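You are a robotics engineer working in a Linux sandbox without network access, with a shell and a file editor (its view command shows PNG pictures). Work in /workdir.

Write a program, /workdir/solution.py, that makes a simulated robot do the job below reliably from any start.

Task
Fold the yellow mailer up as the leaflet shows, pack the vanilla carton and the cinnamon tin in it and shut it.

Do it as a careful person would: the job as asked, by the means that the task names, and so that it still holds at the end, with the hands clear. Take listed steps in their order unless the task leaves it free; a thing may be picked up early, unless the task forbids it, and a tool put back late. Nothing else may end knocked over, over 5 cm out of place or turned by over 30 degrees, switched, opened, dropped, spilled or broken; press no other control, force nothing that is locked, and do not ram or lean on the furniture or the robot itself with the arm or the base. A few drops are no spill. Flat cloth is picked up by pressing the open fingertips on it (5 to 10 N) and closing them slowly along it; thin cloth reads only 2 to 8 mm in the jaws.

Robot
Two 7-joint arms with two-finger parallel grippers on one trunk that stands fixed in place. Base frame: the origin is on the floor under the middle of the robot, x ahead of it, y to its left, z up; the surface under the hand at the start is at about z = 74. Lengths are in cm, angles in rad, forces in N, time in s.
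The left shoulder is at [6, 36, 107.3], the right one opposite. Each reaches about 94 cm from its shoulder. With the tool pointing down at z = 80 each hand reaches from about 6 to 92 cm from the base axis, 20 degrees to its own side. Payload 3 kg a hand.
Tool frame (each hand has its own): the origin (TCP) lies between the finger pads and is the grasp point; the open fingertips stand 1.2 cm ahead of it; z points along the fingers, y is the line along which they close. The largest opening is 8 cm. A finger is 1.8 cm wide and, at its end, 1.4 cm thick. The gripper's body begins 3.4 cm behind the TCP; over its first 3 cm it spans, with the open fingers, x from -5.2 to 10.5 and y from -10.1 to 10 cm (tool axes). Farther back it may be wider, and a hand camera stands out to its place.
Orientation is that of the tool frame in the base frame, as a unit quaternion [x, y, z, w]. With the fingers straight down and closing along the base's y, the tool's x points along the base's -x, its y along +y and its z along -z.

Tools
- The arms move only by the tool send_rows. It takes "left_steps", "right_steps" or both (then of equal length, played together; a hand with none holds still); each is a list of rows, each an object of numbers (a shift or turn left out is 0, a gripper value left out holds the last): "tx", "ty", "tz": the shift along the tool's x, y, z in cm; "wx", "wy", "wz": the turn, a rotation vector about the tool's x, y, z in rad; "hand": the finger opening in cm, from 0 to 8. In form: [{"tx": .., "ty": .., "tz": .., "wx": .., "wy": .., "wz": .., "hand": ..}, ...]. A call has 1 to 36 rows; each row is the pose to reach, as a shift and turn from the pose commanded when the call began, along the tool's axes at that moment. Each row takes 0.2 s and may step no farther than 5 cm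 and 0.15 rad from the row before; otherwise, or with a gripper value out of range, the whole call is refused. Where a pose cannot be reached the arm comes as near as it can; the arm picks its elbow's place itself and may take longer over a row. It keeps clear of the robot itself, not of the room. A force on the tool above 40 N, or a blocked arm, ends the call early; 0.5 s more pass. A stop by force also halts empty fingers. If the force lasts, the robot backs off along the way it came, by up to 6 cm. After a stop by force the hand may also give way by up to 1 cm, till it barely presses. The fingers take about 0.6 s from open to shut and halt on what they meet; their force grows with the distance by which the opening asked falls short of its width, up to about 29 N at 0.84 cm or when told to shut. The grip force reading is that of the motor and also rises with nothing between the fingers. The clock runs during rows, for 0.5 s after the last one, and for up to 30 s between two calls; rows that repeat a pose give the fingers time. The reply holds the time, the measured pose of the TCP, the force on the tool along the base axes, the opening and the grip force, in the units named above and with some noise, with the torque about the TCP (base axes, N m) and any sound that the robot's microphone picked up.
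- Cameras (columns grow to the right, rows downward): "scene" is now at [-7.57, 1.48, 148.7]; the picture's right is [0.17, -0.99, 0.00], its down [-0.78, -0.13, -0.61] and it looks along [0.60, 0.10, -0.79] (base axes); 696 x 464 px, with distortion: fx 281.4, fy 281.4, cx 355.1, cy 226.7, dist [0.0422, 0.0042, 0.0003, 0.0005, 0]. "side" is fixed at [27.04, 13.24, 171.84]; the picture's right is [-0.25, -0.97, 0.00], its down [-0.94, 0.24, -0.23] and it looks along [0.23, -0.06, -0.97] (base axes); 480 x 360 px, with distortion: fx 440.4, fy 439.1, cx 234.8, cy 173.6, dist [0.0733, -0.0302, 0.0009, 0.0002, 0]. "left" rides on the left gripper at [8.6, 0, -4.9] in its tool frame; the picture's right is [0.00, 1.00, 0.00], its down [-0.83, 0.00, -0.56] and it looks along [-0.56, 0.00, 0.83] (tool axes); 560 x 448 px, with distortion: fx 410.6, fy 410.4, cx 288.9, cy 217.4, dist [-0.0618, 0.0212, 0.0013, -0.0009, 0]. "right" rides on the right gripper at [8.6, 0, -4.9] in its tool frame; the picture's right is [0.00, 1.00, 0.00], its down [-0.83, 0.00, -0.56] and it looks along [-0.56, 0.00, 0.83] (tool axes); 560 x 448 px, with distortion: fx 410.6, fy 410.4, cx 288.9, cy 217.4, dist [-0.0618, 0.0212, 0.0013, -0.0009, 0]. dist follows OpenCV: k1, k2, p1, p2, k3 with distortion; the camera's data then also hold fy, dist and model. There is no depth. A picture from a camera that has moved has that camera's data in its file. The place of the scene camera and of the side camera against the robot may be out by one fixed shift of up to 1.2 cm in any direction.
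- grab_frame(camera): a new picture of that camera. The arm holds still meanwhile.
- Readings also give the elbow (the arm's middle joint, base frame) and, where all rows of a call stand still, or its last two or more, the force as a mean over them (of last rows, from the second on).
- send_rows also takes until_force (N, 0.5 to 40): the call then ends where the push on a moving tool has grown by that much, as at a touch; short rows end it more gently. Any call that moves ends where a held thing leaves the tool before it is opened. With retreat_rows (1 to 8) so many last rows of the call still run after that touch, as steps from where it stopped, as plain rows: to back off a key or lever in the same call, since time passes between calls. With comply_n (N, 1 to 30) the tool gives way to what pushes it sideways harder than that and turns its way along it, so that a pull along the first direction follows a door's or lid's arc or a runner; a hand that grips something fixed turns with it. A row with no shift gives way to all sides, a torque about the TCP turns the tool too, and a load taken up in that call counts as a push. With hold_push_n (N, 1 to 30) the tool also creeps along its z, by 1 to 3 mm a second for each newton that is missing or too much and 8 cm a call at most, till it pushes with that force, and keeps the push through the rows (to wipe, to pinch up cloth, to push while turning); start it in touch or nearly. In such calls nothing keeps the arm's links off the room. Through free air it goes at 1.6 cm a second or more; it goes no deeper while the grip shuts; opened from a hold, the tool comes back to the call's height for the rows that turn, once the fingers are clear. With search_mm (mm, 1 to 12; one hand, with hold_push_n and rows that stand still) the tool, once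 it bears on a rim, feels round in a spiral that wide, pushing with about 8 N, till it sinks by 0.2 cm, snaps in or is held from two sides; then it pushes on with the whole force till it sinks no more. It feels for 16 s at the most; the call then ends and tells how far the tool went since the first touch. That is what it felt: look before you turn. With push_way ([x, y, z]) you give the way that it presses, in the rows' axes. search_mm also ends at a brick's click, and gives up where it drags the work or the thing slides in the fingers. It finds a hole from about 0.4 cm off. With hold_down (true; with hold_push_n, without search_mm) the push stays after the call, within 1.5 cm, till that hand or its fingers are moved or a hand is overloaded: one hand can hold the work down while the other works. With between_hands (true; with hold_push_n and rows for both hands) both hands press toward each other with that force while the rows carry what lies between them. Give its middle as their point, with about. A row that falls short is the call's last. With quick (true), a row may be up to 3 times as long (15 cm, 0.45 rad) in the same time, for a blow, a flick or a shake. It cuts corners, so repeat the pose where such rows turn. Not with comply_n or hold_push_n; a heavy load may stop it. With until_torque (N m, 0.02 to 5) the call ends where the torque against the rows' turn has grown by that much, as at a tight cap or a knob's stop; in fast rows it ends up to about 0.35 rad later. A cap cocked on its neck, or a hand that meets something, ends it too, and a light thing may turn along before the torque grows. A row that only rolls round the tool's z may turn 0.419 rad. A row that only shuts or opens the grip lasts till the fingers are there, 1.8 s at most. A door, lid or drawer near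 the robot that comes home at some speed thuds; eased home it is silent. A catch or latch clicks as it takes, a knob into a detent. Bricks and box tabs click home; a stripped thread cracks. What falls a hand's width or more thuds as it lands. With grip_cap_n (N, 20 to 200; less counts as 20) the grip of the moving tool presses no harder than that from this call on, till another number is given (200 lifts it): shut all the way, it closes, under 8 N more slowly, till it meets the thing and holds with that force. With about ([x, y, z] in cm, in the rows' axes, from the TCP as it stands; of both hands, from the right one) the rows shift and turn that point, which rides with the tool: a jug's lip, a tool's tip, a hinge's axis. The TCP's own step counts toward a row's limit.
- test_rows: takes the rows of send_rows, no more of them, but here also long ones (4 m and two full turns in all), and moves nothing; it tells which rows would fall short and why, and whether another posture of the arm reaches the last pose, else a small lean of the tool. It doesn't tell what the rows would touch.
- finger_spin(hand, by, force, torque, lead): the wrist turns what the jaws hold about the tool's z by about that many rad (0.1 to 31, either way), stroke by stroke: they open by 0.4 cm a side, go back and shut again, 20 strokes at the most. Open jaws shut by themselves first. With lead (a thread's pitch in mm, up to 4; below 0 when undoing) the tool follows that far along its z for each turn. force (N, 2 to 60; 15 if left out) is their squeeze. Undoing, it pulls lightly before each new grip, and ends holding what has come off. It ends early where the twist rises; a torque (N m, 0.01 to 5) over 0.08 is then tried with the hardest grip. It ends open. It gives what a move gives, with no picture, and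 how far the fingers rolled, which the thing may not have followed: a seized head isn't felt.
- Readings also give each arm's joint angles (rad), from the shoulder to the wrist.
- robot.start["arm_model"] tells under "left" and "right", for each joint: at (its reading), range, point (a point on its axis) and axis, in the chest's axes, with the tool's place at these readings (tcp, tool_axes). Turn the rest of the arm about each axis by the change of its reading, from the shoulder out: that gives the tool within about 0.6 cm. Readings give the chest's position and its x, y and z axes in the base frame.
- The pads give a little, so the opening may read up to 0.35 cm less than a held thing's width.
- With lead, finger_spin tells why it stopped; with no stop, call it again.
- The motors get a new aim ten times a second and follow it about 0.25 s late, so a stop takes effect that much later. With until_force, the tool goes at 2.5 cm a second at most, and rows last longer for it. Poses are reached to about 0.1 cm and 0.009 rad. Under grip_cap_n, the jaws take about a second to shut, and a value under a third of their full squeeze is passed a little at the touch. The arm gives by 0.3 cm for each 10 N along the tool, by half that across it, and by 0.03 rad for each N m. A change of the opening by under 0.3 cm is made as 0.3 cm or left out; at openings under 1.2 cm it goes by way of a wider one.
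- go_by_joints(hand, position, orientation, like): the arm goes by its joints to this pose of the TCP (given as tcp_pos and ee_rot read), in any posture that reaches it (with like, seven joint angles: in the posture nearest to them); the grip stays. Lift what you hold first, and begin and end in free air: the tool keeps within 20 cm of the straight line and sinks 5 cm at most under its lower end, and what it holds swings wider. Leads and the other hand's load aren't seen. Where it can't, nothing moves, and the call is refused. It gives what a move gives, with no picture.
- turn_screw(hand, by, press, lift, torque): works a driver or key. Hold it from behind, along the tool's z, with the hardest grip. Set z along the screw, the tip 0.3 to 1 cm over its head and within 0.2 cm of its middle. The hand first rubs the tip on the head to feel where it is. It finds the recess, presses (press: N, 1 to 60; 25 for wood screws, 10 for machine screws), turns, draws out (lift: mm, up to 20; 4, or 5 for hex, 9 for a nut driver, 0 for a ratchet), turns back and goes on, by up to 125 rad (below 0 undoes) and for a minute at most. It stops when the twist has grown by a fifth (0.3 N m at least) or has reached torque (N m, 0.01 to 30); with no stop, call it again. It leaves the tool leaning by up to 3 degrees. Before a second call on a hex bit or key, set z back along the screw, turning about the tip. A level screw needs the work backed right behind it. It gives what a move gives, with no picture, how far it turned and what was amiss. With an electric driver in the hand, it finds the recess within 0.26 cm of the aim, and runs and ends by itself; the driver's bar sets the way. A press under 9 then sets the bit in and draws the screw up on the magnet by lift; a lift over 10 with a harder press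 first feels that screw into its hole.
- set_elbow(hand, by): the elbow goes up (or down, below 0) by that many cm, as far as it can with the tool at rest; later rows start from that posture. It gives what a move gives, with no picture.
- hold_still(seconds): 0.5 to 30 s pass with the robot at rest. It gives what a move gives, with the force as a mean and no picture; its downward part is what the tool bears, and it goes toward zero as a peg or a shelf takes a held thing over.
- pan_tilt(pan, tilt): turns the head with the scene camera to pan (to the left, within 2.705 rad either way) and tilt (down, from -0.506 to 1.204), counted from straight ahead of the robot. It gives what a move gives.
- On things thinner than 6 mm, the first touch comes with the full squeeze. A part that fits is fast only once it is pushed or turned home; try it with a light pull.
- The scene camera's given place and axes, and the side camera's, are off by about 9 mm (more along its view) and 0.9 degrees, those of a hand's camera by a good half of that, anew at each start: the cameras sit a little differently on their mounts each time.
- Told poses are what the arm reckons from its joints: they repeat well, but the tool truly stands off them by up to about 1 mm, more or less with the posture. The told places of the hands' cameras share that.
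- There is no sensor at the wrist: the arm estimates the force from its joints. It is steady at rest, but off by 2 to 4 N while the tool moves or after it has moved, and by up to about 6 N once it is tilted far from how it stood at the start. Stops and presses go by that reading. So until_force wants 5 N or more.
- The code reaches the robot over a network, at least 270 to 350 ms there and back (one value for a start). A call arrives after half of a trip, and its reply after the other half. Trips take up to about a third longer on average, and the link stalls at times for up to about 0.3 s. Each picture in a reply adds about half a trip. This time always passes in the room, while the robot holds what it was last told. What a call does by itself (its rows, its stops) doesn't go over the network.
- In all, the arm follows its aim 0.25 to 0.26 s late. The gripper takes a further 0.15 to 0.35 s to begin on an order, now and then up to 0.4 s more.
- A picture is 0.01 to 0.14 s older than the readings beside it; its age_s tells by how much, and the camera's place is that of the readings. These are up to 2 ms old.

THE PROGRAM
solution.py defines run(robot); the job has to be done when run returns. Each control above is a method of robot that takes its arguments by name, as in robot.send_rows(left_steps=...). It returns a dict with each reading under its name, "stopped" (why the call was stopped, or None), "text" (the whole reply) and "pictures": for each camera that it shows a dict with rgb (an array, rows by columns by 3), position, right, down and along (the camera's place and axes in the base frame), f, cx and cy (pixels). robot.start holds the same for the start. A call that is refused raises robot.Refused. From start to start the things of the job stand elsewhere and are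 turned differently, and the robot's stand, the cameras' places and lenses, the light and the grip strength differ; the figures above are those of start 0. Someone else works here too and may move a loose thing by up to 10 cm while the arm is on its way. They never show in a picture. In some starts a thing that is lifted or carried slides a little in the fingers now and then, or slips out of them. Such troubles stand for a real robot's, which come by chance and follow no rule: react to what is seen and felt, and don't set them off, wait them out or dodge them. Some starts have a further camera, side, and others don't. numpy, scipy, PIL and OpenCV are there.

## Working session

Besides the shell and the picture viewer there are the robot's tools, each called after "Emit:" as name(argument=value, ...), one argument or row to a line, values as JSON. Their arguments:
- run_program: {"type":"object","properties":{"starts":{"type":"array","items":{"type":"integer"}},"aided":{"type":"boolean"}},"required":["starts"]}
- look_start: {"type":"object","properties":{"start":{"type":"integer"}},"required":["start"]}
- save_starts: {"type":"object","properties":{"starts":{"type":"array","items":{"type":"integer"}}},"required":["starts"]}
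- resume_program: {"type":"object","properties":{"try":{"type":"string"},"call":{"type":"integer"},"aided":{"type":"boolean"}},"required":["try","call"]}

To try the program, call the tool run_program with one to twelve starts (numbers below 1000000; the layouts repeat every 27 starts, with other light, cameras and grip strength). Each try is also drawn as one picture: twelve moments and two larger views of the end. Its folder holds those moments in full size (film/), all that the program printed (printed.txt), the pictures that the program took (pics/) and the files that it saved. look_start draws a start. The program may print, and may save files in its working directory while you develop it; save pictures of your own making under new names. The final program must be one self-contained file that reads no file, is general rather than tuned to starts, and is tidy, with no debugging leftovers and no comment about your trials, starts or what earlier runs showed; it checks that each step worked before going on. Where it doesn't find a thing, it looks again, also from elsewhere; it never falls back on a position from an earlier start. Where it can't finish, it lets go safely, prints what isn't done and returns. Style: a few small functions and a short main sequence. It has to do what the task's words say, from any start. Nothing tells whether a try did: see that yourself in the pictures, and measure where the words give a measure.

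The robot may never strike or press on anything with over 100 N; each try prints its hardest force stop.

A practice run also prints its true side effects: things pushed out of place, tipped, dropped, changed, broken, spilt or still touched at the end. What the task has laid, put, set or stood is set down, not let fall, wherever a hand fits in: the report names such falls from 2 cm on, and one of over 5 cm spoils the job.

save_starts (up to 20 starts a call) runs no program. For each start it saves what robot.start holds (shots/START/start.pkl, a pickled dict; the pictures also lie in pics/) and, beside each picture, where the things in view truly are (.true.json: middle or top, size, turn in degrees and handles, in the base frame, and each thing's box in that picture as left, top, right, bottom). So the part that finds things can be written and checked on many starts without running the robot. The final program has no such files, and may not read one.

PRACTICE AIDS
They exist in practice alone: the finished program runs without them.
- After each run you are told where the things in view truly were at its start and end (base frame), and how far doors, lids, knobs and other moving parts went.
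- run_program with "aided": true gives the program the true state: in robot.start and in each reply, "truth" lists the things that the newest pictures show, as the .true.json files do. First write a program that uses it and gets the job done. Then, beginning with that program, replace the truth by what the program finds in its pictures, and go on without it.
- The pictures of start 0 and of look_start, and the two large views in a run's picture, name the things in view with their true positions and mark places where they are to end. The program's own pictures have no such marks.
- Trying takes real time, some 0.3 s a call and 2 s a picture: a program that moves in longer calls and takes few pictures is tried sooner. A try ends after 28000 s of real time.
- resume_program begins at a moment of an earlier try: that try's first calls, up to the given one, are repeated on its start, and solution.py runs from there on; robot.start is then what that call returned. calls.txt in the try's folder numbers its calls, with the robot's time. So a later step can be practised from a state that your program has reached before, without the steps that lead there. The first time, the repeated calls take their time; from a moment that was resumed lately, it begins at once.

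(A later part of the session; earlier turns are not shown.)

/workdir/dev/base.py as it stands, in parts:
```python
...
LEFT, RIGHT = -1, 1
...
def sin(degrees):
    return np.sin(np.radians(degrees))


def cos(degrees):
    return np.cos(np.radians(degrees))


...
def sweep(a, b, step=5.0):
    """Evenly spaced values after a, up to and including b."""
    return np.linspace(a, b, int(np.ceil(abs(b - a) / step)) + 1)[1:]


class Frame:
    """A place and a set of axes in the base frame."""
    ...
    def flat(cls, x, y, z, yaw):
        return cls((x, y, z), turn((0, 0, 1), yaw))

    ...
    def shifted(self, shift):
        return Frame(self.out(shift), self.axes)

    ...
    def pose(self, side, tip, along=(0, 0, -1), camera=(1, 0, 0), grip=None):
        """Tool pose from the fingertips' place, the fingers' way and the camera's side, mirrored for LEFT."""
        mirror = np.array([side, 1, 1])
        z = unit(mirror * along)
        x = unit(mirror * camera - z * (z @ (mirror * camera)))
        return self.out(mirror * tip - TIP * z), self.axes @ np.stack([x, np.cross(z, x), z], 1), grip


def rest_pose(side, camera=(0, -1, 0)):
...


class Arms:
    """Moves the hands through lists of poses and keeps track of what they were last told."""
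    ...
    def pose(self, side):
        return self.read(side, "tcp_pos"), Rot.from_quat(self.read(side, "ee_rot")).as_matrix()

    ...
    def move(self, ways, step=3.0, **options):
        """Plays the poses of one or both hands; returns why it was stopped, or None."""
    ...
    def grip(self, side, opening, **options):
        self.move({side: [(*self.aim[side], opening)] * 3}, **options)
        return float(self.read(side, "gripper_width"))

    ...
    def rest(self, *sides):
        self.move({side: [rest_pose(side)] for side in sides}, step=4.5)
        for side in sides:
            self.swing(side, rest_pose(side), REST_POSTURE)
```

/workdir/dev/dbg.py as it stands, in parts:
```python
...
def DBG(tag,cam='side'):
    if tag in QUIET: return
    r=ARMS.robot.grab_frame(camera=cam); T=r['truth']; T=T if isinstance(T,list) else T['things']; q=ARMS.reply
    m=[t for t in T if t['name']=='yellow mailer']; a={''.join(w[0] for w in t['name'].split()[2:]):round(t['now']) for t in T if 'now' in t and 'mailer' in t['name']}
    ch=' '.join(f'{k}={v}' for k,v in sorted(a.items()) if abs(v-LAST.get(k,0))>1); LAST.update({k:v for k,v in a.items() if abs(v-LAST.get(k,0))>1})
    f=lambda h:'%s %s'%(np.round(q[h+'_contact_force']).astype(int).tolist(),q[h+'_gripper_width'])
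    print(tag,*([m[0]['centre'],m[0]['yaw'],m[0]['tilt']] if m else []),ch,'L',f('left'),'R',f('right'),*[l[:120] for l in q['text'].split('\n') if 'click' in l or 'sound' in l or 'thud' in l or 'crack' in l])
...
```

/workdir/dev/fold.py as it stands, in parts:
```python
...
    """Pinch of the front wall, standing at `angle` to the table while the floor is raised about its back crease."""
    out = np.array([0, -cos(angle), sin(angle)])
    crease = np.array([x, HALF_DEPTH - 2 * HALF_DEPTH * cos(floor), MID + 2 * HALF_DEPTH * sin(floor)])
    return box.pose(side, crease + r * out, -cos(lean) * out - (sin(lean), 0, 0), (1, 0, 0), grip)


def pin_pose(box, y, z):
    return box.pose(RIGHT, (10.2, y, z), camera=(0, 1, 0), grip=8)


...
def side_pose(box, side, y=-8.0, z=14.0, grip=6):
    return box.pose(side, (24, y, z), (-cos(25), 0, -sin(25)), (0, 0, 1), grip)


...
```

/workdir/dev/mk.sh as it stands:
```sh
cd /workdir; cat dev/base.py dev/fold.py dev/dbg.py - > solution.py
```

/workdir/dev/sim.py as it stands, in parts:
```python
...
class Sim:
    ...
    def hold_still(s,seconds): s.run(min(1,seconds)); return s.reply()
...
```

View /workdir/v/a.png

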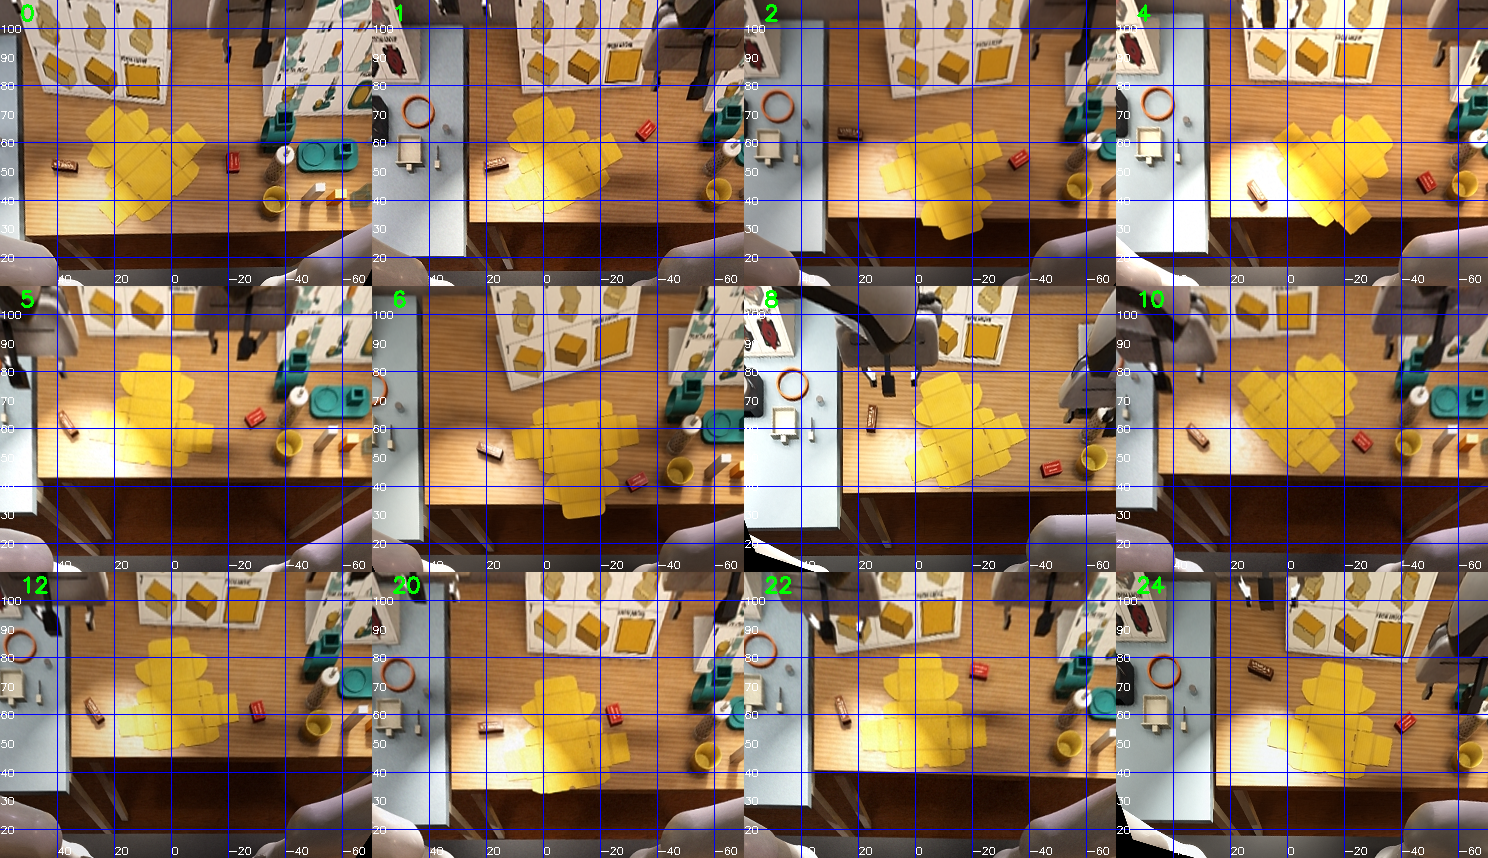

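```bash
cd /workdir
awk '{printf "%s:%s%s ", $1,$2,substr($4,1,2)}' runs/021_start22/calls.txt; echo; head -4 runs/021_start22/printed.txt | cut -c1-300
```

```text
1:3.4se 2:4.9se 3:6.2se 4:9.0se 5:10.1se 6:11.5se 7:13.4se 8:16.7se 9:20.1go 10:20.5gr 11:24.2se 12:27.3se 13:30.3se 14:32.1se 15:34.0se 16:38.9go 17:44.7se 18:46.8se 19:49.0se 20:49.4gr 21:52.2se 22:56.1se 23:56.6gr 24:58.5se 25:59.9se 26:60.3gr 27:62.1se 28:65.4se 29:67.7se 30:69.8se 31:70.2gr 32:75.2se 33:78.3se 34:78.6gr 35:82.3se 36:87.9se 37:90.0se 38:91.2go 39:93.7se 40:94.1gr 41:97.7se 42:98.1gr 43:101.9se 44:104.1se 45:106.4se 46:108.5se 47:108.8gr 48:112.1se 49:112.4gr 50:115.5se 51:118.0se 52:120.3se 53:120.6gr 54:124.3se 55:124.6gr 56:126.6se 57:130.3se 58:131.3go 59:136.1se 60:138.2se 61:138.6gr 62:140.6se 63:143.0se 64:146.3se 65:147.5go 66:147.9gr 67:151.7se 68:153.9se 69:156.2se 70:158.3se 71:158.6gr 72:161.8se 73:162.2gr 74:165.2se 75:167.7se 76:170.0se 77:170.3gr 78:174.0se 79:174.4gr 80:176.4se 81:180.1se 82:181.2go 83:181.5gr 84:185.3se 85:185.7gr 86:189.5se 87:189.8gr 88:193.3se 89:196.6se 90:197.0gr 91:199.0se 92:199.4gr 93:201.8se 94:203.2se 95:203.7gr 96:206.1se 97:206.5gr 98:208.3se 99:208.7gr 100:211.8se 101:213.2se 102:215.4se 103:218.2se 104:220.3go 105:220.7gr 
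[58.1, 21.1, 74.8] 19.0
2.91
  ! 30.3 'stopped in row 10 (left hand): the force on the tool passed ['stopped in row 10 (left hand): the force on the tool passed its limit at 40 N (the readings are from after the stop); the commanded pose is now the measured one']
pinned [44.9, -6.1, 74.1] -90.0 0  L [0, 1, 0] 8.01 R [-2, -3, 12] 7.98
```

```bash
cd /workdir; sh dev/mk.sh <<'E'
def run(robot):
    global ARMS,QUIET
    ARMS=arms=Arms(robot) if False else None
    r=robot.hold_still(seconds=30); robot.start=r; ARMS=arms=Arms(robot); DBG('held')
    box=Frame.flat(44.9,-6.1,74,-90); place=pl=Frame.flat(52,-2,74,-90)
    def way(floors):
        return [wall_pose(box, LEFT, np.interp(f, (0, 60, 110, 150), (90, 100, 112, 128)), f) for f in floors]
    arms.aim[RIGHT]=pin_pose(box,25,-0.1)[:2]
    for k in range(3):
        arms.move({LEFT: way(sweep(150, 85))}); arms.move({LEFT: way(sweep(85, 143))}); DBG('again')
    arms.move({LEFT: way(sweep(143, 90))})
    arms.move({RIGHT: [pin_pose(box, 25, 6), box.pose(RIGHT, (33, 22, 20), camera=(1, 1, 0)), rest_pose(RIGHT, (1, -1, 0))]})
    arms.rest(RIGHT); DBG('90')
    arms.move({LEFT: [wall_pose(box.shifted((0, 0, 2)), LEFT, 100, 90), wall_pose(place.shifted((0, 0, 3)), LEFT, 45, 55)]}); DBG('air')
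    arms.move({LEFT: [wall_pose(place, LEFT, np.interp(f, (0, 45), (80, 45)), f) for f in sweep(50, 0)] +
                     [wall_pose(place, LEFT, a) for a in sweep(80, 90)]}); DBG('down')
    up=pl.shifted((0,0,6))
    arms.move({LEFT:[wall_pose(up,LEFT)]}); DBG('lifted'); arms.move({LEFT:[wall_pose(up,LEFT,120)]}); DBG('pitched'); arms.move({LEFT:[wall_pose(up,LEFT,90),wall_pose(pl,LEFT,90)]},step=1); DBG('down')
    arms.move({LEFT:[wall_pose(pl,LEFT,70)]})
    f=lambda x,y,z:pl.pose(RIGHT,(x,y,z),(-cos(19),0,-sin(19)),(0,0,1),0)
    arms.move({RIGHT:[side_pose(pl,RIGHT,10,grip=0),f(16,11,3.7),f(7.5,11,3.7)]})
    for y in (6.9,6.0):
        arms.move({RIGHT:[f(7.5,y,3.7)]},step=0.7); DBG('push'); arms.move({RIGHT:[f(7.5,10,3.7)]},step=0.5); DBG('free')
E
```

```text
(no output)
```

Emit:
resume_program(
  try="021_start22",
  call=33,
  aided=true,
)

```text
start 22: the program ran to its end; ended at 177 s after 36 calls; force stops 2, the hardest at 40 N; side effects: gift mailer front is still touched; gift mailer right back ear is still touched; picture: runs/022_start22/film.png
truly, at the start (base frame, cm): yellow mailer middle [51.7, -6.1, 74.1], turned -86.0 degrees; vanilla carton middle [58.1, 21.1, 74.8], turned 19.0 degrees; yellow mailer inside top [52.1, -6.1, 74.3], turned -86.0 degrees; cinnamon tin middle [72.9, -24.5, 74.8], turned -99.0 degrees; yellow mailer left inner wall middle [50.4, 12.2, 74.1], turned to 0.0 degrees (shut 90.0, open 0.0); yellow mailer left wall top middle [50.7, 9.0, 74.1], turned to 0.0 degrees (shut 90.0, open 0.0); yellow mailer right inner wall middle [52.9, -24.4, 74.1], turned to 0.0 degrees (shut 90.0, open 0.0); yellow mailer left back ear middle [59.1, 5.3, 74.1], turned to 0.0 degrees (shut 90.0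, open 0.0); yellow mailer right wall top middle [52.7, -21.1, 74.1], turned to 0.0 degrees (shut 90.0, open 0.0); yellow mailer left outer wall middle [50.9, 5.7, 74.1], turned to -0.0 degrees (shut 90.0, open 0.0); yellow mailer right back ear middle [60.6, -16.4, 74.1], turned to 0.0 degrees (shut 90.0, open 0.0); yellow mailer right outer wall middle [52.4, -17.9, 74.1], turned to -0.0 degrees (shut 90.0, open 0.0); yellow mailer left lid wing middle [67.6, 4.9, 74.1], turned to 0.0 degrees (shut 90.0, open 0.0); yellow mailer right lid wing middle [68.9, -14.8, 74.1], turned to 0.0 degrees (shut 90.0, open 0.0); yellow mailer left front ear middle [42.7, 4.2, 74.1], turned to -0.0 degrees (shut 90.0, open 0.0); yellow mailer right front ear middle [44.2, -17.5, 74.1], turned to -0.0 degrees (shut 90.0, open 0.0)
truly, at the end (base frame, cm): yellow mailer middle [52.2, -1.4, 74.2], turned -88.0 degrees; vanilla carton middle [74.0, 24.0, 74.8], turned 0.0 degrees; yellow mailer inside top [52.6, -1.3, 74.3], turned -88.0 degrees; cinnamon tin middle [72.9, -24.5, 74.8], turned -99.0 degrees; yellow mailer right back ear middle [58.7, -11.9, 76.9], turned to -8.7 degrees (shut 90.0, open 0.0); yellow mailer left front ear middle [45.4, 9.3, 76.8], turned to 0.0 degrees (shut 90.0, open 0.0); yellow mailer front wall middle [45.8, -1.6, 76.9], turned to 70.2 degrees (shut 90.0, open 0.0); yellow mailer right lid wing middle [59.3, -10.9, 85.3], turned to -0.5 degrees (shut 90.0, open 0.0); yellow mailer left outer wall middle [51.7, 10.4, 74.2], turned to 0.6 degrees (shut 90.0, open 0.0); yellow mailer right outer wall middle [52.7, -13.1, 74.2], turned to 0.1 degrees (shut 90.0, open 0.0); yellow mailer back wall middle [57.9, -1.1, 77.1], turned to 83.7 degrees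 (shut 90.0, open 0.0); yellow mailer right wall top middle [52.8, -16.4, 74.2], turned to 0.9 degrees (shut 90.0, open 0.0); yellow mailer left wall top middle [51.6, 13.7, 74.2], turned to -0.1 degrees (shut 90.0, open 0.0); yellow mailer lid middle [58.9, -1.1, 85.2], turned to -0.9 degrees (shut 90.0, open 0.0); yellow mailer right inner wall middle [52.9, -19.7, 74.2], turned to 0.1 degrees (shut 90.0, open 0.0); yellow mailer left back ear middle [57.5, 9.7, 76.9], turned to 0.8 degrees (shut 90.0, open 0.0)
truly, parts that move: yellow mailer left inner wall turns from 90 (shut) to 0 (open) degrees: 0 at the start, 0 to 0 on the way, -0 at the end; yellow mailer left wall top turns from 90 (shut) to 0 (open) degrees: 0 at the start, -0.1 to 0 on the way, -0.1 at the end; yellow mailer right inner wall turns from 90 (shut) to 0 (open) degrees: 0 at the start, 0 to 0.2 on the way, 0.1 at the end; yellow mailer left back ear turns from 90 (shut) to 0 (open) degrees: 0 at the start, -4.6 to 0.8 on the way, 0.8 at the end; yellow mailer right wall top turns from 90 (shut) to 0 (open) degrees: 0 at the start, 0 to 0.9 on the way, 0.9 at the end; yellow mailer left outer wall turns from 90 (shut) to 0 (open) degrees: -0 at the start, -3.3 to 0.6 on the way, 0.6 at the end; yellow mailer right back ear turns from 90 (shut) to 0 (open) degrees: 0 at the start, -8.7 to 20.4 on the way, -8.7 at the end; yellow mailer right outer wall turns from 90 (shut) to 0 (open) degrees: -0 at the start, -3.3 to 3 on the way, 0.1 at the end
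held [55.3, -5.9, 78.0] -90.0 153 bw=141 fw=-23 l=12 lbe=-5 low=-2 row=-2 L [8, -2, 17] 0.25 R [1, -1, 8] 8.01
again [54.6, -6.0, 77.9] -89.0 147 fw=-20 l=7 lbe=-2 L [5, 0, 16] 0.25 R [-2, 0, 8] 8.01
again [54.5, -6.1, 77.9] -89.0 148  L [6, 4, 18] 0.25 R [-3, 0, 8] 8.01
again [54.5, -6.1, 77.9] -89.0 148  L [4, 2, 15] 0.28 R [-3, 1, 8] 8.01
90 [49.9, -6.2, 79.5] -90.0 92 bw=93 fw=16 l=0 lbe=1 L [1, -1, 19] 0.25 R [1, -1, 0] 8.01
air [53.8, -1.9, 80.6] -90.0 55 bw=71 fw=-8 L [0, 0, 1] 0.25 R [0, -1, 0] 8.01
down [51.7, -2.0, 74.2] -90.0 0 fw=90 low=0 row=0 L [-2, 5, 25] 0.25 R [2, 0, 0] 8.01
lifted [51.0, -1.8, 76.7] -90.0 28 fw=63 L [0, -1, 0] 0.25 R [1, -1, 0] 8.01
pitched [51.1, -1.9, 76.7] -90.0 28 fw=93 L [0, -1, 1] 0.25 R [0, -2, 0] 8.01
  ! 158.4 'stopped in row 10 (left hand): the force on the tool passed ['stopped in row 10 (left hand): the force on the tool passed its limit at 40 N (the readings are from after the stop); the commanded pose is now the measured one']
down [51.7, -2.0, 74.2] -90.0 0 fw=90 L [0, 1, 1] 0.25 R [0, 0, 1] 8.01
push [52.2, -1.3, 74.2] -88.0 0 bw=91 fw=70 l=-4 rbe=20 rlw=2 L [0, 6, 1] 0.25 R [2, -2, 9] 0.0
free [52.2, -1.3, 74.2] -88.0 0 bw=80 l=-1 rbe=-5 rlw=-1 L [-1, 6, 1] 0.25 R [-2, -4, 5] 0.0
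push [52.0, -1.5, 74.2] -88.0 0 bw=100 rbe=18 L [-3, 6, 2] 0.25 R [5, -2, 4] 0.0
free [52.2, -1.4, 74.2] -88.0 0 bw=84 rbe=-9 L [1, 4, 1] 0.25 R [-2, -2, 6] 0.0
```

```bash
cd /workdir; tail -2 runs/022_start22/calls.txt; sh dev/mk.sh <<'E'
def run(robot):
    global ARMS,QUIET
    ARMS=arms=Arms(robot); pl=Frame.flat(52,-2,74,-90)
    f=lambda x,y,z:pl.pose(RIGHT,(x,y,z),(-cos(19),0,-sin(19)),(0,0,1),0)
    arms.move({RIGHT:[f(12,10,3.7),f(20,10,3.7),side_pose(pl,RIGHT,10,grip=0)]},step=1); DBG('away')
    r=4.0
    def free(a):
        arms.move({LEFT:[wall_pose(pl,LEFT,b,r=r) for b in sweep(a,55)]}); arms.grip(LEFT,5); DBG('rest'); LAST.pop('fw',0); arms.move({LEFT:[wall_pose(pl,LEFT,55,r=r)]}); arms.grip(LEFT,0)
    up=lambda a,b:arms.move({LEFT:[wall_pose(pl,LEFT,c,r=r) for c in sweep(a,b)]})
    free(70); up(55,100); free(100)
    up(55,100); robot.hold_still(seconds=30); DBG('30s'); free(100)
    up(55,100); robot.hold_still(seconds=30); robot.hold_still(seconds=30); robot.hold_still(seconds=30); free(100)
    up(55,100)
    for k in range(5): up(100,50); up(50,100)
    DBG('cycled'); free(100)
E
```

```text
68 176.5 s send_rows
69 176.9 s grab_frame
```

```bash
cd /workdir; ls; ls runs | tail -5; cat dev/base.py; cat dev/fold.py; cat dev/dbg.py; cat dev/mk.sh
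```

```text
dev
ls_truth.py
pics
runs
shots
solution.py
start0
v
018_start22
019_start22
020_start22
021_start22
022_start22
import re

import cv2
import numpy as np
from scipy.spatial.transform import Rotation as Rot

LEFT, RIGHT = -1, 1
NAME = {LEFT: "left", RIGHT: "right"}
TIP = 1.2
REST_POSTURE = [-1.42, 0.7, 1.48, 2.15, -0.8, 1.08, 0.47]
EDGE_POSTURE = [-0.9, 1.05, 1.85, 2.4, -1.05, 1.28, 0.05]


def sin(degrees):
    return np.sin(np.radians(degrees))


def cos(degrees):
    return np.cos(np.radians(degrees))


def unit(v):
    return np.asarray(v, float) / np.linalg.norm(v)


def turn(axis, degrees):
    return Rot.from_rotvec(unit(axis) * np.radians(degrees)).as_matrix()


def sweep(a, b, step=5.0):
    """Evenly spaced values after a, up to and including b."""
    return np.linspace(a, b, int(np.ceil(abs(b - a) / step)) + 1)[1:]


class Frame:
    """A place and a set of axes in the base frame."""

    def __init__(self, origin, axes):
        self.origin, self.axes = np.asarray(origin, float), axes

    @classmethod
    def flat(cls, x, y, z, yaw):
        return cls((x, y, z), turn((0, 0, 1), yaw))

    @property
    def yaw(self):
        return np.degrees(np.arctan2(self.axes[1, 0], self.axes[0, 0]))

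    def out(self, points):
        return np.asarray(points, float) @ self.axes.T + self.origin

    def into(self, points):
        return (np.asarray(points, float) - self.origin) @ self.axes

    def shifted(self, shift):
        return Frame(self.out(shift), self.axes)

    def turned(self, point, axis, degrees):
        spin = turn(axis, degrees)
        return Frame(self.out(point - spin @ point), self.axes @ spin)

    def pose(self, side, tip, along=(0, 0, -1), camera=(1, 0, 0), grip=None):
        """Tool pose from the fingertips' place, the fingers' way and the camera's side, mirrored for LEFT."""
        mirror = np.array([side, 1, 1])
        z = unit(mirror * along)
        x = unit(mirror * camera - z * (z @ (mirror * camera)))
        return self.out(mirror * tip - TIP * z), self.axes @ np.stack([x, np.cross(z, x), z], 1), grip


def rest_pose(side, camera=(0, -1, 0)):
    return Frame.flat(0, 0, 0, -90).pose(side, (40, 60, 96), camera=camera)


class Arms:
    """Moves the hands through lists of poses and keeps track of what they were last told."""

    def __init__(self, robot):
        self.robot, self.reply = robot, robot.start
        self.aim = {side: self.pose(side) for side in NAME}

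    def read(self, side, what):
        return np.array(self.reply[f"{NAME[side]}_{what}"], float)

    def pose(self, side):
        return self.read(side, "tcp_pos"), Rot.from_quat(self.read(side, "ee_rot")).as_matrix()

    def _dense(self, side, poses, step):
        (p0, r0), rows = self.aim[side], []
        for p, r, grip in poses:
            spin = Rot.from_matrix(r0.T @ r).as_rotvec()
            n = int(max(1, np.ceil(max(np.linalg.norm(p - p0) / step, np.linalg.norm(spin) / 0.14) - 1e-6)))
            rows += [(p0 + (p - p0) * i / n, r0 @ Rot.from_rotvec(spin * i / n).as_matrix(), grip)
                     for i in range(1, n + 1)]
            p0, r0 = p, r
        return rows

    def _row(self, side, p, r, grip):
        p0, r0 = self.aim[side]
        values = [*(r0.T @ (p - p0)), *Rot.from_matrix(r0.T @ r).as_rotvec()]
        row = dict(zip(("tx", "ty", "tz", "wx", "wy", "wz"), map(float, values)))
        return row if grip is None else dict(row, hand=float(grip))

    def move(self, ways, step=3.0, **options):
        """Plays the poses of one or both hands; returns why it was stopped, or None."""
        ways = {side: self._dense(side, poses, step) for side, poses in ways.items()}
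        count, first = max(map(len, ways.values())), 0
        ways = {side: rows + rows[-1:] * (count - len(rows)) for side, rows in ways.items()}
        while first < count:
            part = {side: rows[first:first + 36] for side, rows in ways.items()}
            steps = {NAME[side] + "_steps": [self._row(side, *row) for row in rows] for side, rows in part.items()}
            self.reply = self.robot.send_rows(**steps, **options)
            trouble = self.reply["stopped"] or ("out of reach" if "out of reach" in self.reply["text"] else None)
            for side, rows in part.items():
                self.aim[side] = self.pose(side) if trouble else rows[-1][:2]
            if trouble: print('  !', self.reply['t'], repr(trouble)[:60], [l[:200] for l in self.reply['text'].split('\n') if 'stopped' in l or 'reach' in l])  # DEV
            if trouble and "left the tool" in self.reply["text"]:
                done = first + int(re.search(r"in row (\d+)", self.reply["text"])[1])
                return self.move({side: rows[max(first, done - 2):] for side, rows in ways.items()}, 4.9, **options)
            if trouble:
                return trouble
            first += 36
        return None

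    def shift(self, side, by, step=3.0, **options):
        p, r = self.aim[side]
        return self.move({side: [(p + by, r, None)]}, step, **options)

    def grip(self, side, opening, **options):
        self.move({side: [(*self.aim[side], opening)] * 3}, **options)
        return float(self.read(side, "gripper_width"))

    def swing(self, side, pose, posture):
        """Goes through free air to a pose, with the arm as near to this posture as it can be."""
        self.reply = self.robot.go_by_joints(hand=NAME[side], position=pose[0].tolist(), like=posture,
                                             orientation=Rot.from_matrix(pose[1]).as_quat().tolist())
        self.aim[side] = pose[:2]

    def rest(self, *sides):
        self.move({side: [rest_pose(side)] for side in sides}, step=4.5)
        for side in sides:
            self.swing(side, rest_pose(side), REST_POSTURE)
HALF_DEPTH, HALF_WIDTH, HEIGHT, MID = 5.4, 8.83, 5.9, 0.14
EAR_X, WING_X, LID_LENGTH = 8.49, 7.69, 10.46
HOLD_X, HOLD_R, HOLD_LEAN = 6.0, 3.3, 20.0


def wall_pose(box, side, angle=90.0, floor=0.0, r=HOLD_R, grip=None, x=HOLD_X, lean=0):
    """Pinch of the front wall, standing at `angle` to the table while the floor is raised about its back crease."""
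    out = np.array([0, -cos(angle), sin(angle)])
    crease = np.array([x, HALF_DEPTH - 2 * HALF_DEPTH * cos(floor), MID + 2 * HALF_DEPTH * sin(floor)])
    return box.pose(side, crease + r * out, -cos(lean) * out - (sin(lean), 0, 0), (1, 0, 0), grip)


def pin_pose(box, y, z):
    return box.pose(RIGHT, (10.2, y, z), camera=(0, 1, 0), grip=8)


def pin(arms, box, y):
    """The right hand's open fingertips hold the blank down."""
    arms.move({RIGHT: [pin_pose(box, y, 9), pin_pose(box, y, 0.7)]})
    arms.move({RIGHT: [pin_pose(box, y, -0.1)]}, step=0.12)


def take_front_wall(arms, box):
    """The lower finger lifts the front wall, which overhangs the table, until the jaws can shut on it."""
    pitch = 60
    along, across = np.array([0, cos(pitch), -sin(pitch)]), np.array([0, sin(pitch), cos(pitch)])

    def lifting(angle, depth, gap, opening):
        rim = np.array([HOLD_X, -HALF_DEPTH - HEIGHT * cos(angle), MID + HEIGHT * sin(angle)])
        return box.pose(LEFT, rim + depth * along + (opening / 2 - gap) * across, along, (1, 0, 0), opening)
    arms.swing(LEFT, wall_pose(box.shifted((0, 0, 20)), LEFT), EDGE_POSTURE)
    arms.move({RIGHT: [rest_pose(RIGHT, (1, 0, 0)), pin_pose(box, -2, 16)], LEFT: [lifting(0, -10, 0.7, 8)]})
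    pin(arms, box, -2); DBG('pinned')
    arms.move({LEFT: [lifting(0, 0, 0.7, 8), lifting(0, 2.8, 0.5, 8)]}, step=1.5); DBG('under')
    arms.move({LEFT: [lifting(a, 2.3, np.interp(a, (0, 40), (-0.1, 0.1)), np.interp(a, (0, pitch), (8, 2))) for a in sweep(0, pitch, 4)]}); DBG('near')
    arms.move({LEFT: [lifting(pitch, HEIGHT - HOLD_R, 0.1, 2), wall_pose(box, LEFT, pitch, grip=0)]})
    arms.grip(LEFT, 0); DBG('shut')
    arms.move({RIGHT: [pin_pose(box, -2, 9)]})
    pin(arms, box, 25)
    arms.move({LEFT: [wall_pose(box, LEFT, a) for a in sweep(pitch, 90)]}); DBG('up')


def roll_back_wall(arms, box, place, most=152):
    def way(floors):
        return [wall_pose(box, LEFT, np.interp(f, (0, 60, 110, 150), (90, 100, 112, 128)), f) for f in floors]
    arms.move({LEFT: way(sweep(0, 100))}); DBG('100')
    arms.move({LEFT: way(sweep(100, most))}); DBG('most')
    arms.move({LEFT: way(sweep(most, 90))}); DBG('90')
    arms.move({RIGHT: [pin_pose(box, 25, 6), box.pose(RIGHT, (33, 22, 20), camera=(1, 1, 0)), rest_pose(RIGHT, (1, -1, 0))]})
    arms.rest(RIGHT)
    arms.move({LEFT: [wall_pose(box.shifted((0, 0, 2)), LEFT, 100, 90), wall_pose(place.shifted((0, 0, 3)), LEFT, 45, 55)]}); DBG('air')
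    arms.move({LEFT: [wall_pose(place, LEFT, np.interp(f, (0, 45), (80, 45)), f) for f in sweep(50, 0)] +
                     [wall_pose(place, LEFT, a) for a in sweep(80, 90)]}); DBG('down')


def fold_ear(arms, box, side, back):
    """Sweeps an ear round its crease with a finger from the side, until it lies almost flat on its wall."""
    pitch, way = 19, -1 if back else 1
    opening = 0 if back else 6

    def finger(u, v, z=3.7):
        middle = v + 1.4 if back else v - opening / 2
        return box.pose(side, (EAR_X + u, way * (middle - HALF_DEPTH), z), (-cos(pitch), 0, -sin(pitch)), (0, 0, 1), opening)
    behind, end = (-5.6, -0.6) if back else (-3.0, 1.1)
    arms.move({side: [finger(9, behind, 9), finger(7, behind), finger(3.2, behind)]}); DBG('ear0')
    arms.move({side: [finger(3.0, -2), finger(1.5, 1.3 if back else 2)]}, step=1); DBG('ear1')
    arms.move({side: [finger(-3.0, 1.3 if back else 2), finger(-3.2, end)]}, step=1); DBG('ear2')
    arms.move({side: [finger(-3.0, 1.5), finger(2, 1.5), finger(7, 1.5)]}, step=1); DBG('ear3')


def side_pose(box, side, y=-8.0, z=14.0, grip=6):
    return box.pose(side, (24, y, z), (-cos(25), 0, -sin(25)), (0, 0, 1), grip)


def hand_over(arms, box, side):
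    """The hand of this side takes the front wall, and the other lets go."""
    arms.move({side: [wall_pose(box.shifted((10 * side, -3, 8)), side, r=9, grip=3, lean=HOLD_LEAN),
                      wall_pose(box, side, r=9, lean=HOLD_LEAN), wall_pose(box, side, lean=HOLD_LEAN)]})
    arms.grip(side, 0); DBG('both')
    arms.grip(-side, 3)
    p, r = arms.aim[-side]
    arms.move({-side: [(p + (0, 0, 6), r, None), (p + box.axes @ (-10 * side, -3, 14), r, None)]})
    arms.rest(-side); DBG('handed')


def tip_outer_wall(arms, box, side, most=70):
    """Rolls the box onto this side's outer wall and back, which leaves that wall raised."""
    crease = np.array([side * HALF_WIDTH, 0, MID])
    way = lambda angles: [wall_pose(box.turned(crease, (0, side, 0), a), -side, lean=HOLD_LEAN) for a in angles]
    arms.move({-side: way(sweep(0, most))}); DBG('tipped')
    arms.move({-side: way(sweep(most, 0))}); DBG('back')


def roll_inner_wall(arms, box, side):
    """One finger keeps the outer wall upright while the other rolls the inner wall over and down to its slots."""
    def clamp(x, z, tilt, opening, y=-0.6):
        middle = (x - opening / 2 * cos(tilt), y, z + opening / 2 * sin(tilt))
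        return box.pose(side, middle, (-sin(tilt), 0, -cos(tilt)), (0, -1, 0), opening)

    def lift(angle, r, tilt, opening):
        x, z = HALF_WIDTH + r * cos(angle), r * sin(angle)
        return clamp(x + opening * cos(tilt), z - opening * sin(tilt), tilt, opening)
    arms.move({side: [clamp(28, 14, 45, 0), clamp(25, 5, 45, 0), clamp(19.3, 3.6, 45, 0)]}); DBG('under')
    arms.move({side: [lift(a, 10.3, 50, np.interp(a, (30, 60), (0, 6))) for a in sweep(25, 85)]}); DBG('raised')
    arms.move({side: [clamp(9.2, 5.0, 52, 6)]}, step=1); DBG('45')
    arms.move({side: [clamp(9.1, 4.8, t, np.interp(t, (20, 52), (4.5, 6))) for t in sweep(52, 20)]}); DBG('90')
    arms.move({side: [clamp(9.1, 3.0, 0, 4.3)]}, step=1); DBG('135')
    arms.move({side: [clamp(9.1, np.interp(w, (2, 4.3), (1.9, 3)), 0, w) for w in sweep(4.3, 1.5, 0.4)]}); DBG('170')
    arms.move({side: [clamp(8.49, 1.9, 0, 0)] * 4}); DBG('shut')
    arms.grip(side, 3)
    arms.move({side: [clamp(10, 9, 0, 3), clamp(20, 16, 0, 3)]})
    arms.rest(side); DBG('out')


def fold_ears(arms, box, side):
    arms.move({side: [side_pose(box, side)]})
    fold_ear(arms, box, side, False)
    fold_ear(arms, box, side, True)
    arms.move({side: [side_pose(box, side, 0)]})
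    arms.rest(side)
import pickle
ARMS=None; QUIET=(); LAST={}
def DBG(tag,cam='side'):
    if tag in QUIET: return
    r=ARMS.robot.grab_frame(camera=cam); T=r['truth']; T=T if isinstance(T,list) else T['things']; q=ARMS.reply
    m=[t for t in T if t['name']=='yellow mailer']; a={''.join(w[0] for w in t['name'].split()[2:]):round(t['now']) for t in T if 'now' in t and 'mailer' in t['name']}
    ch=' '.join(f'{k}={v}' for k,v in sorted(a.items()) if abs(v-LAST.get(k,0))>1); LAST.update({k:v for k,v in a.items() if abs(v-LAST.get(k,0))>1})
    f=lambda h:'%s %s'%(np.round(q[h+'_contact_force']).astype(int).tolist(),q[h+'_gripper_width'])
    print(tag,*([m[0]['centre'],m[0]['yaw'],m[0]['tilt']] if m else []),ch,'L',f('left'),'R',f('right'),*[l[:120] for l in q['text'].split('\n') if 'click' in l or 'sound' in l or 'thud' in l or 'crack' in l])
def SHOT(name,cam):
    r=ARMS.robot.grab_frame(camera=cam); p=r['pictures'][cam]; p['truth']=r.get('truth'); pickle.dump(p,open(name+'.pkl','wb'))
def TRUTH(name,cam='scene'):
    T=ARMS.robot.grab_frame(camera=cam)['truth']; T=T if isinstance(T,list) else T['things']
    return [t for t in T if t['name']==name][0]
def PARK(side,name,to):
    t=TRUTH(name,'side'); print(t['centre'],t['yaw']); yaw=(t['yaw']+90)%180-90
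    g=lambda x,y,z,yaw,grip=None:Frame.flat(x,y,74,yaw).pose(RIGHT,(0,0,z),camera=(1,0,0),grip=grip)
    x,y=t['centre'][:2]; ARMS.move({side:[g(x,y,12,yaw,7),g(x,y,0.4,yaw)]}); print(ARMS.grip(side,0,grip_cap_n=20))
    ARMS.move({side:[g(x,y,6,yaw),g(*to,6,0),g(*to,0.4,0)]}); ARMS.grip(side,7,grip_cap_n=200); ARMS.move({side:[g(*to,15,0)]})
cd /workdir; cat dev/base.py dev/fold.py dev/dbg.py - > solution.py
```

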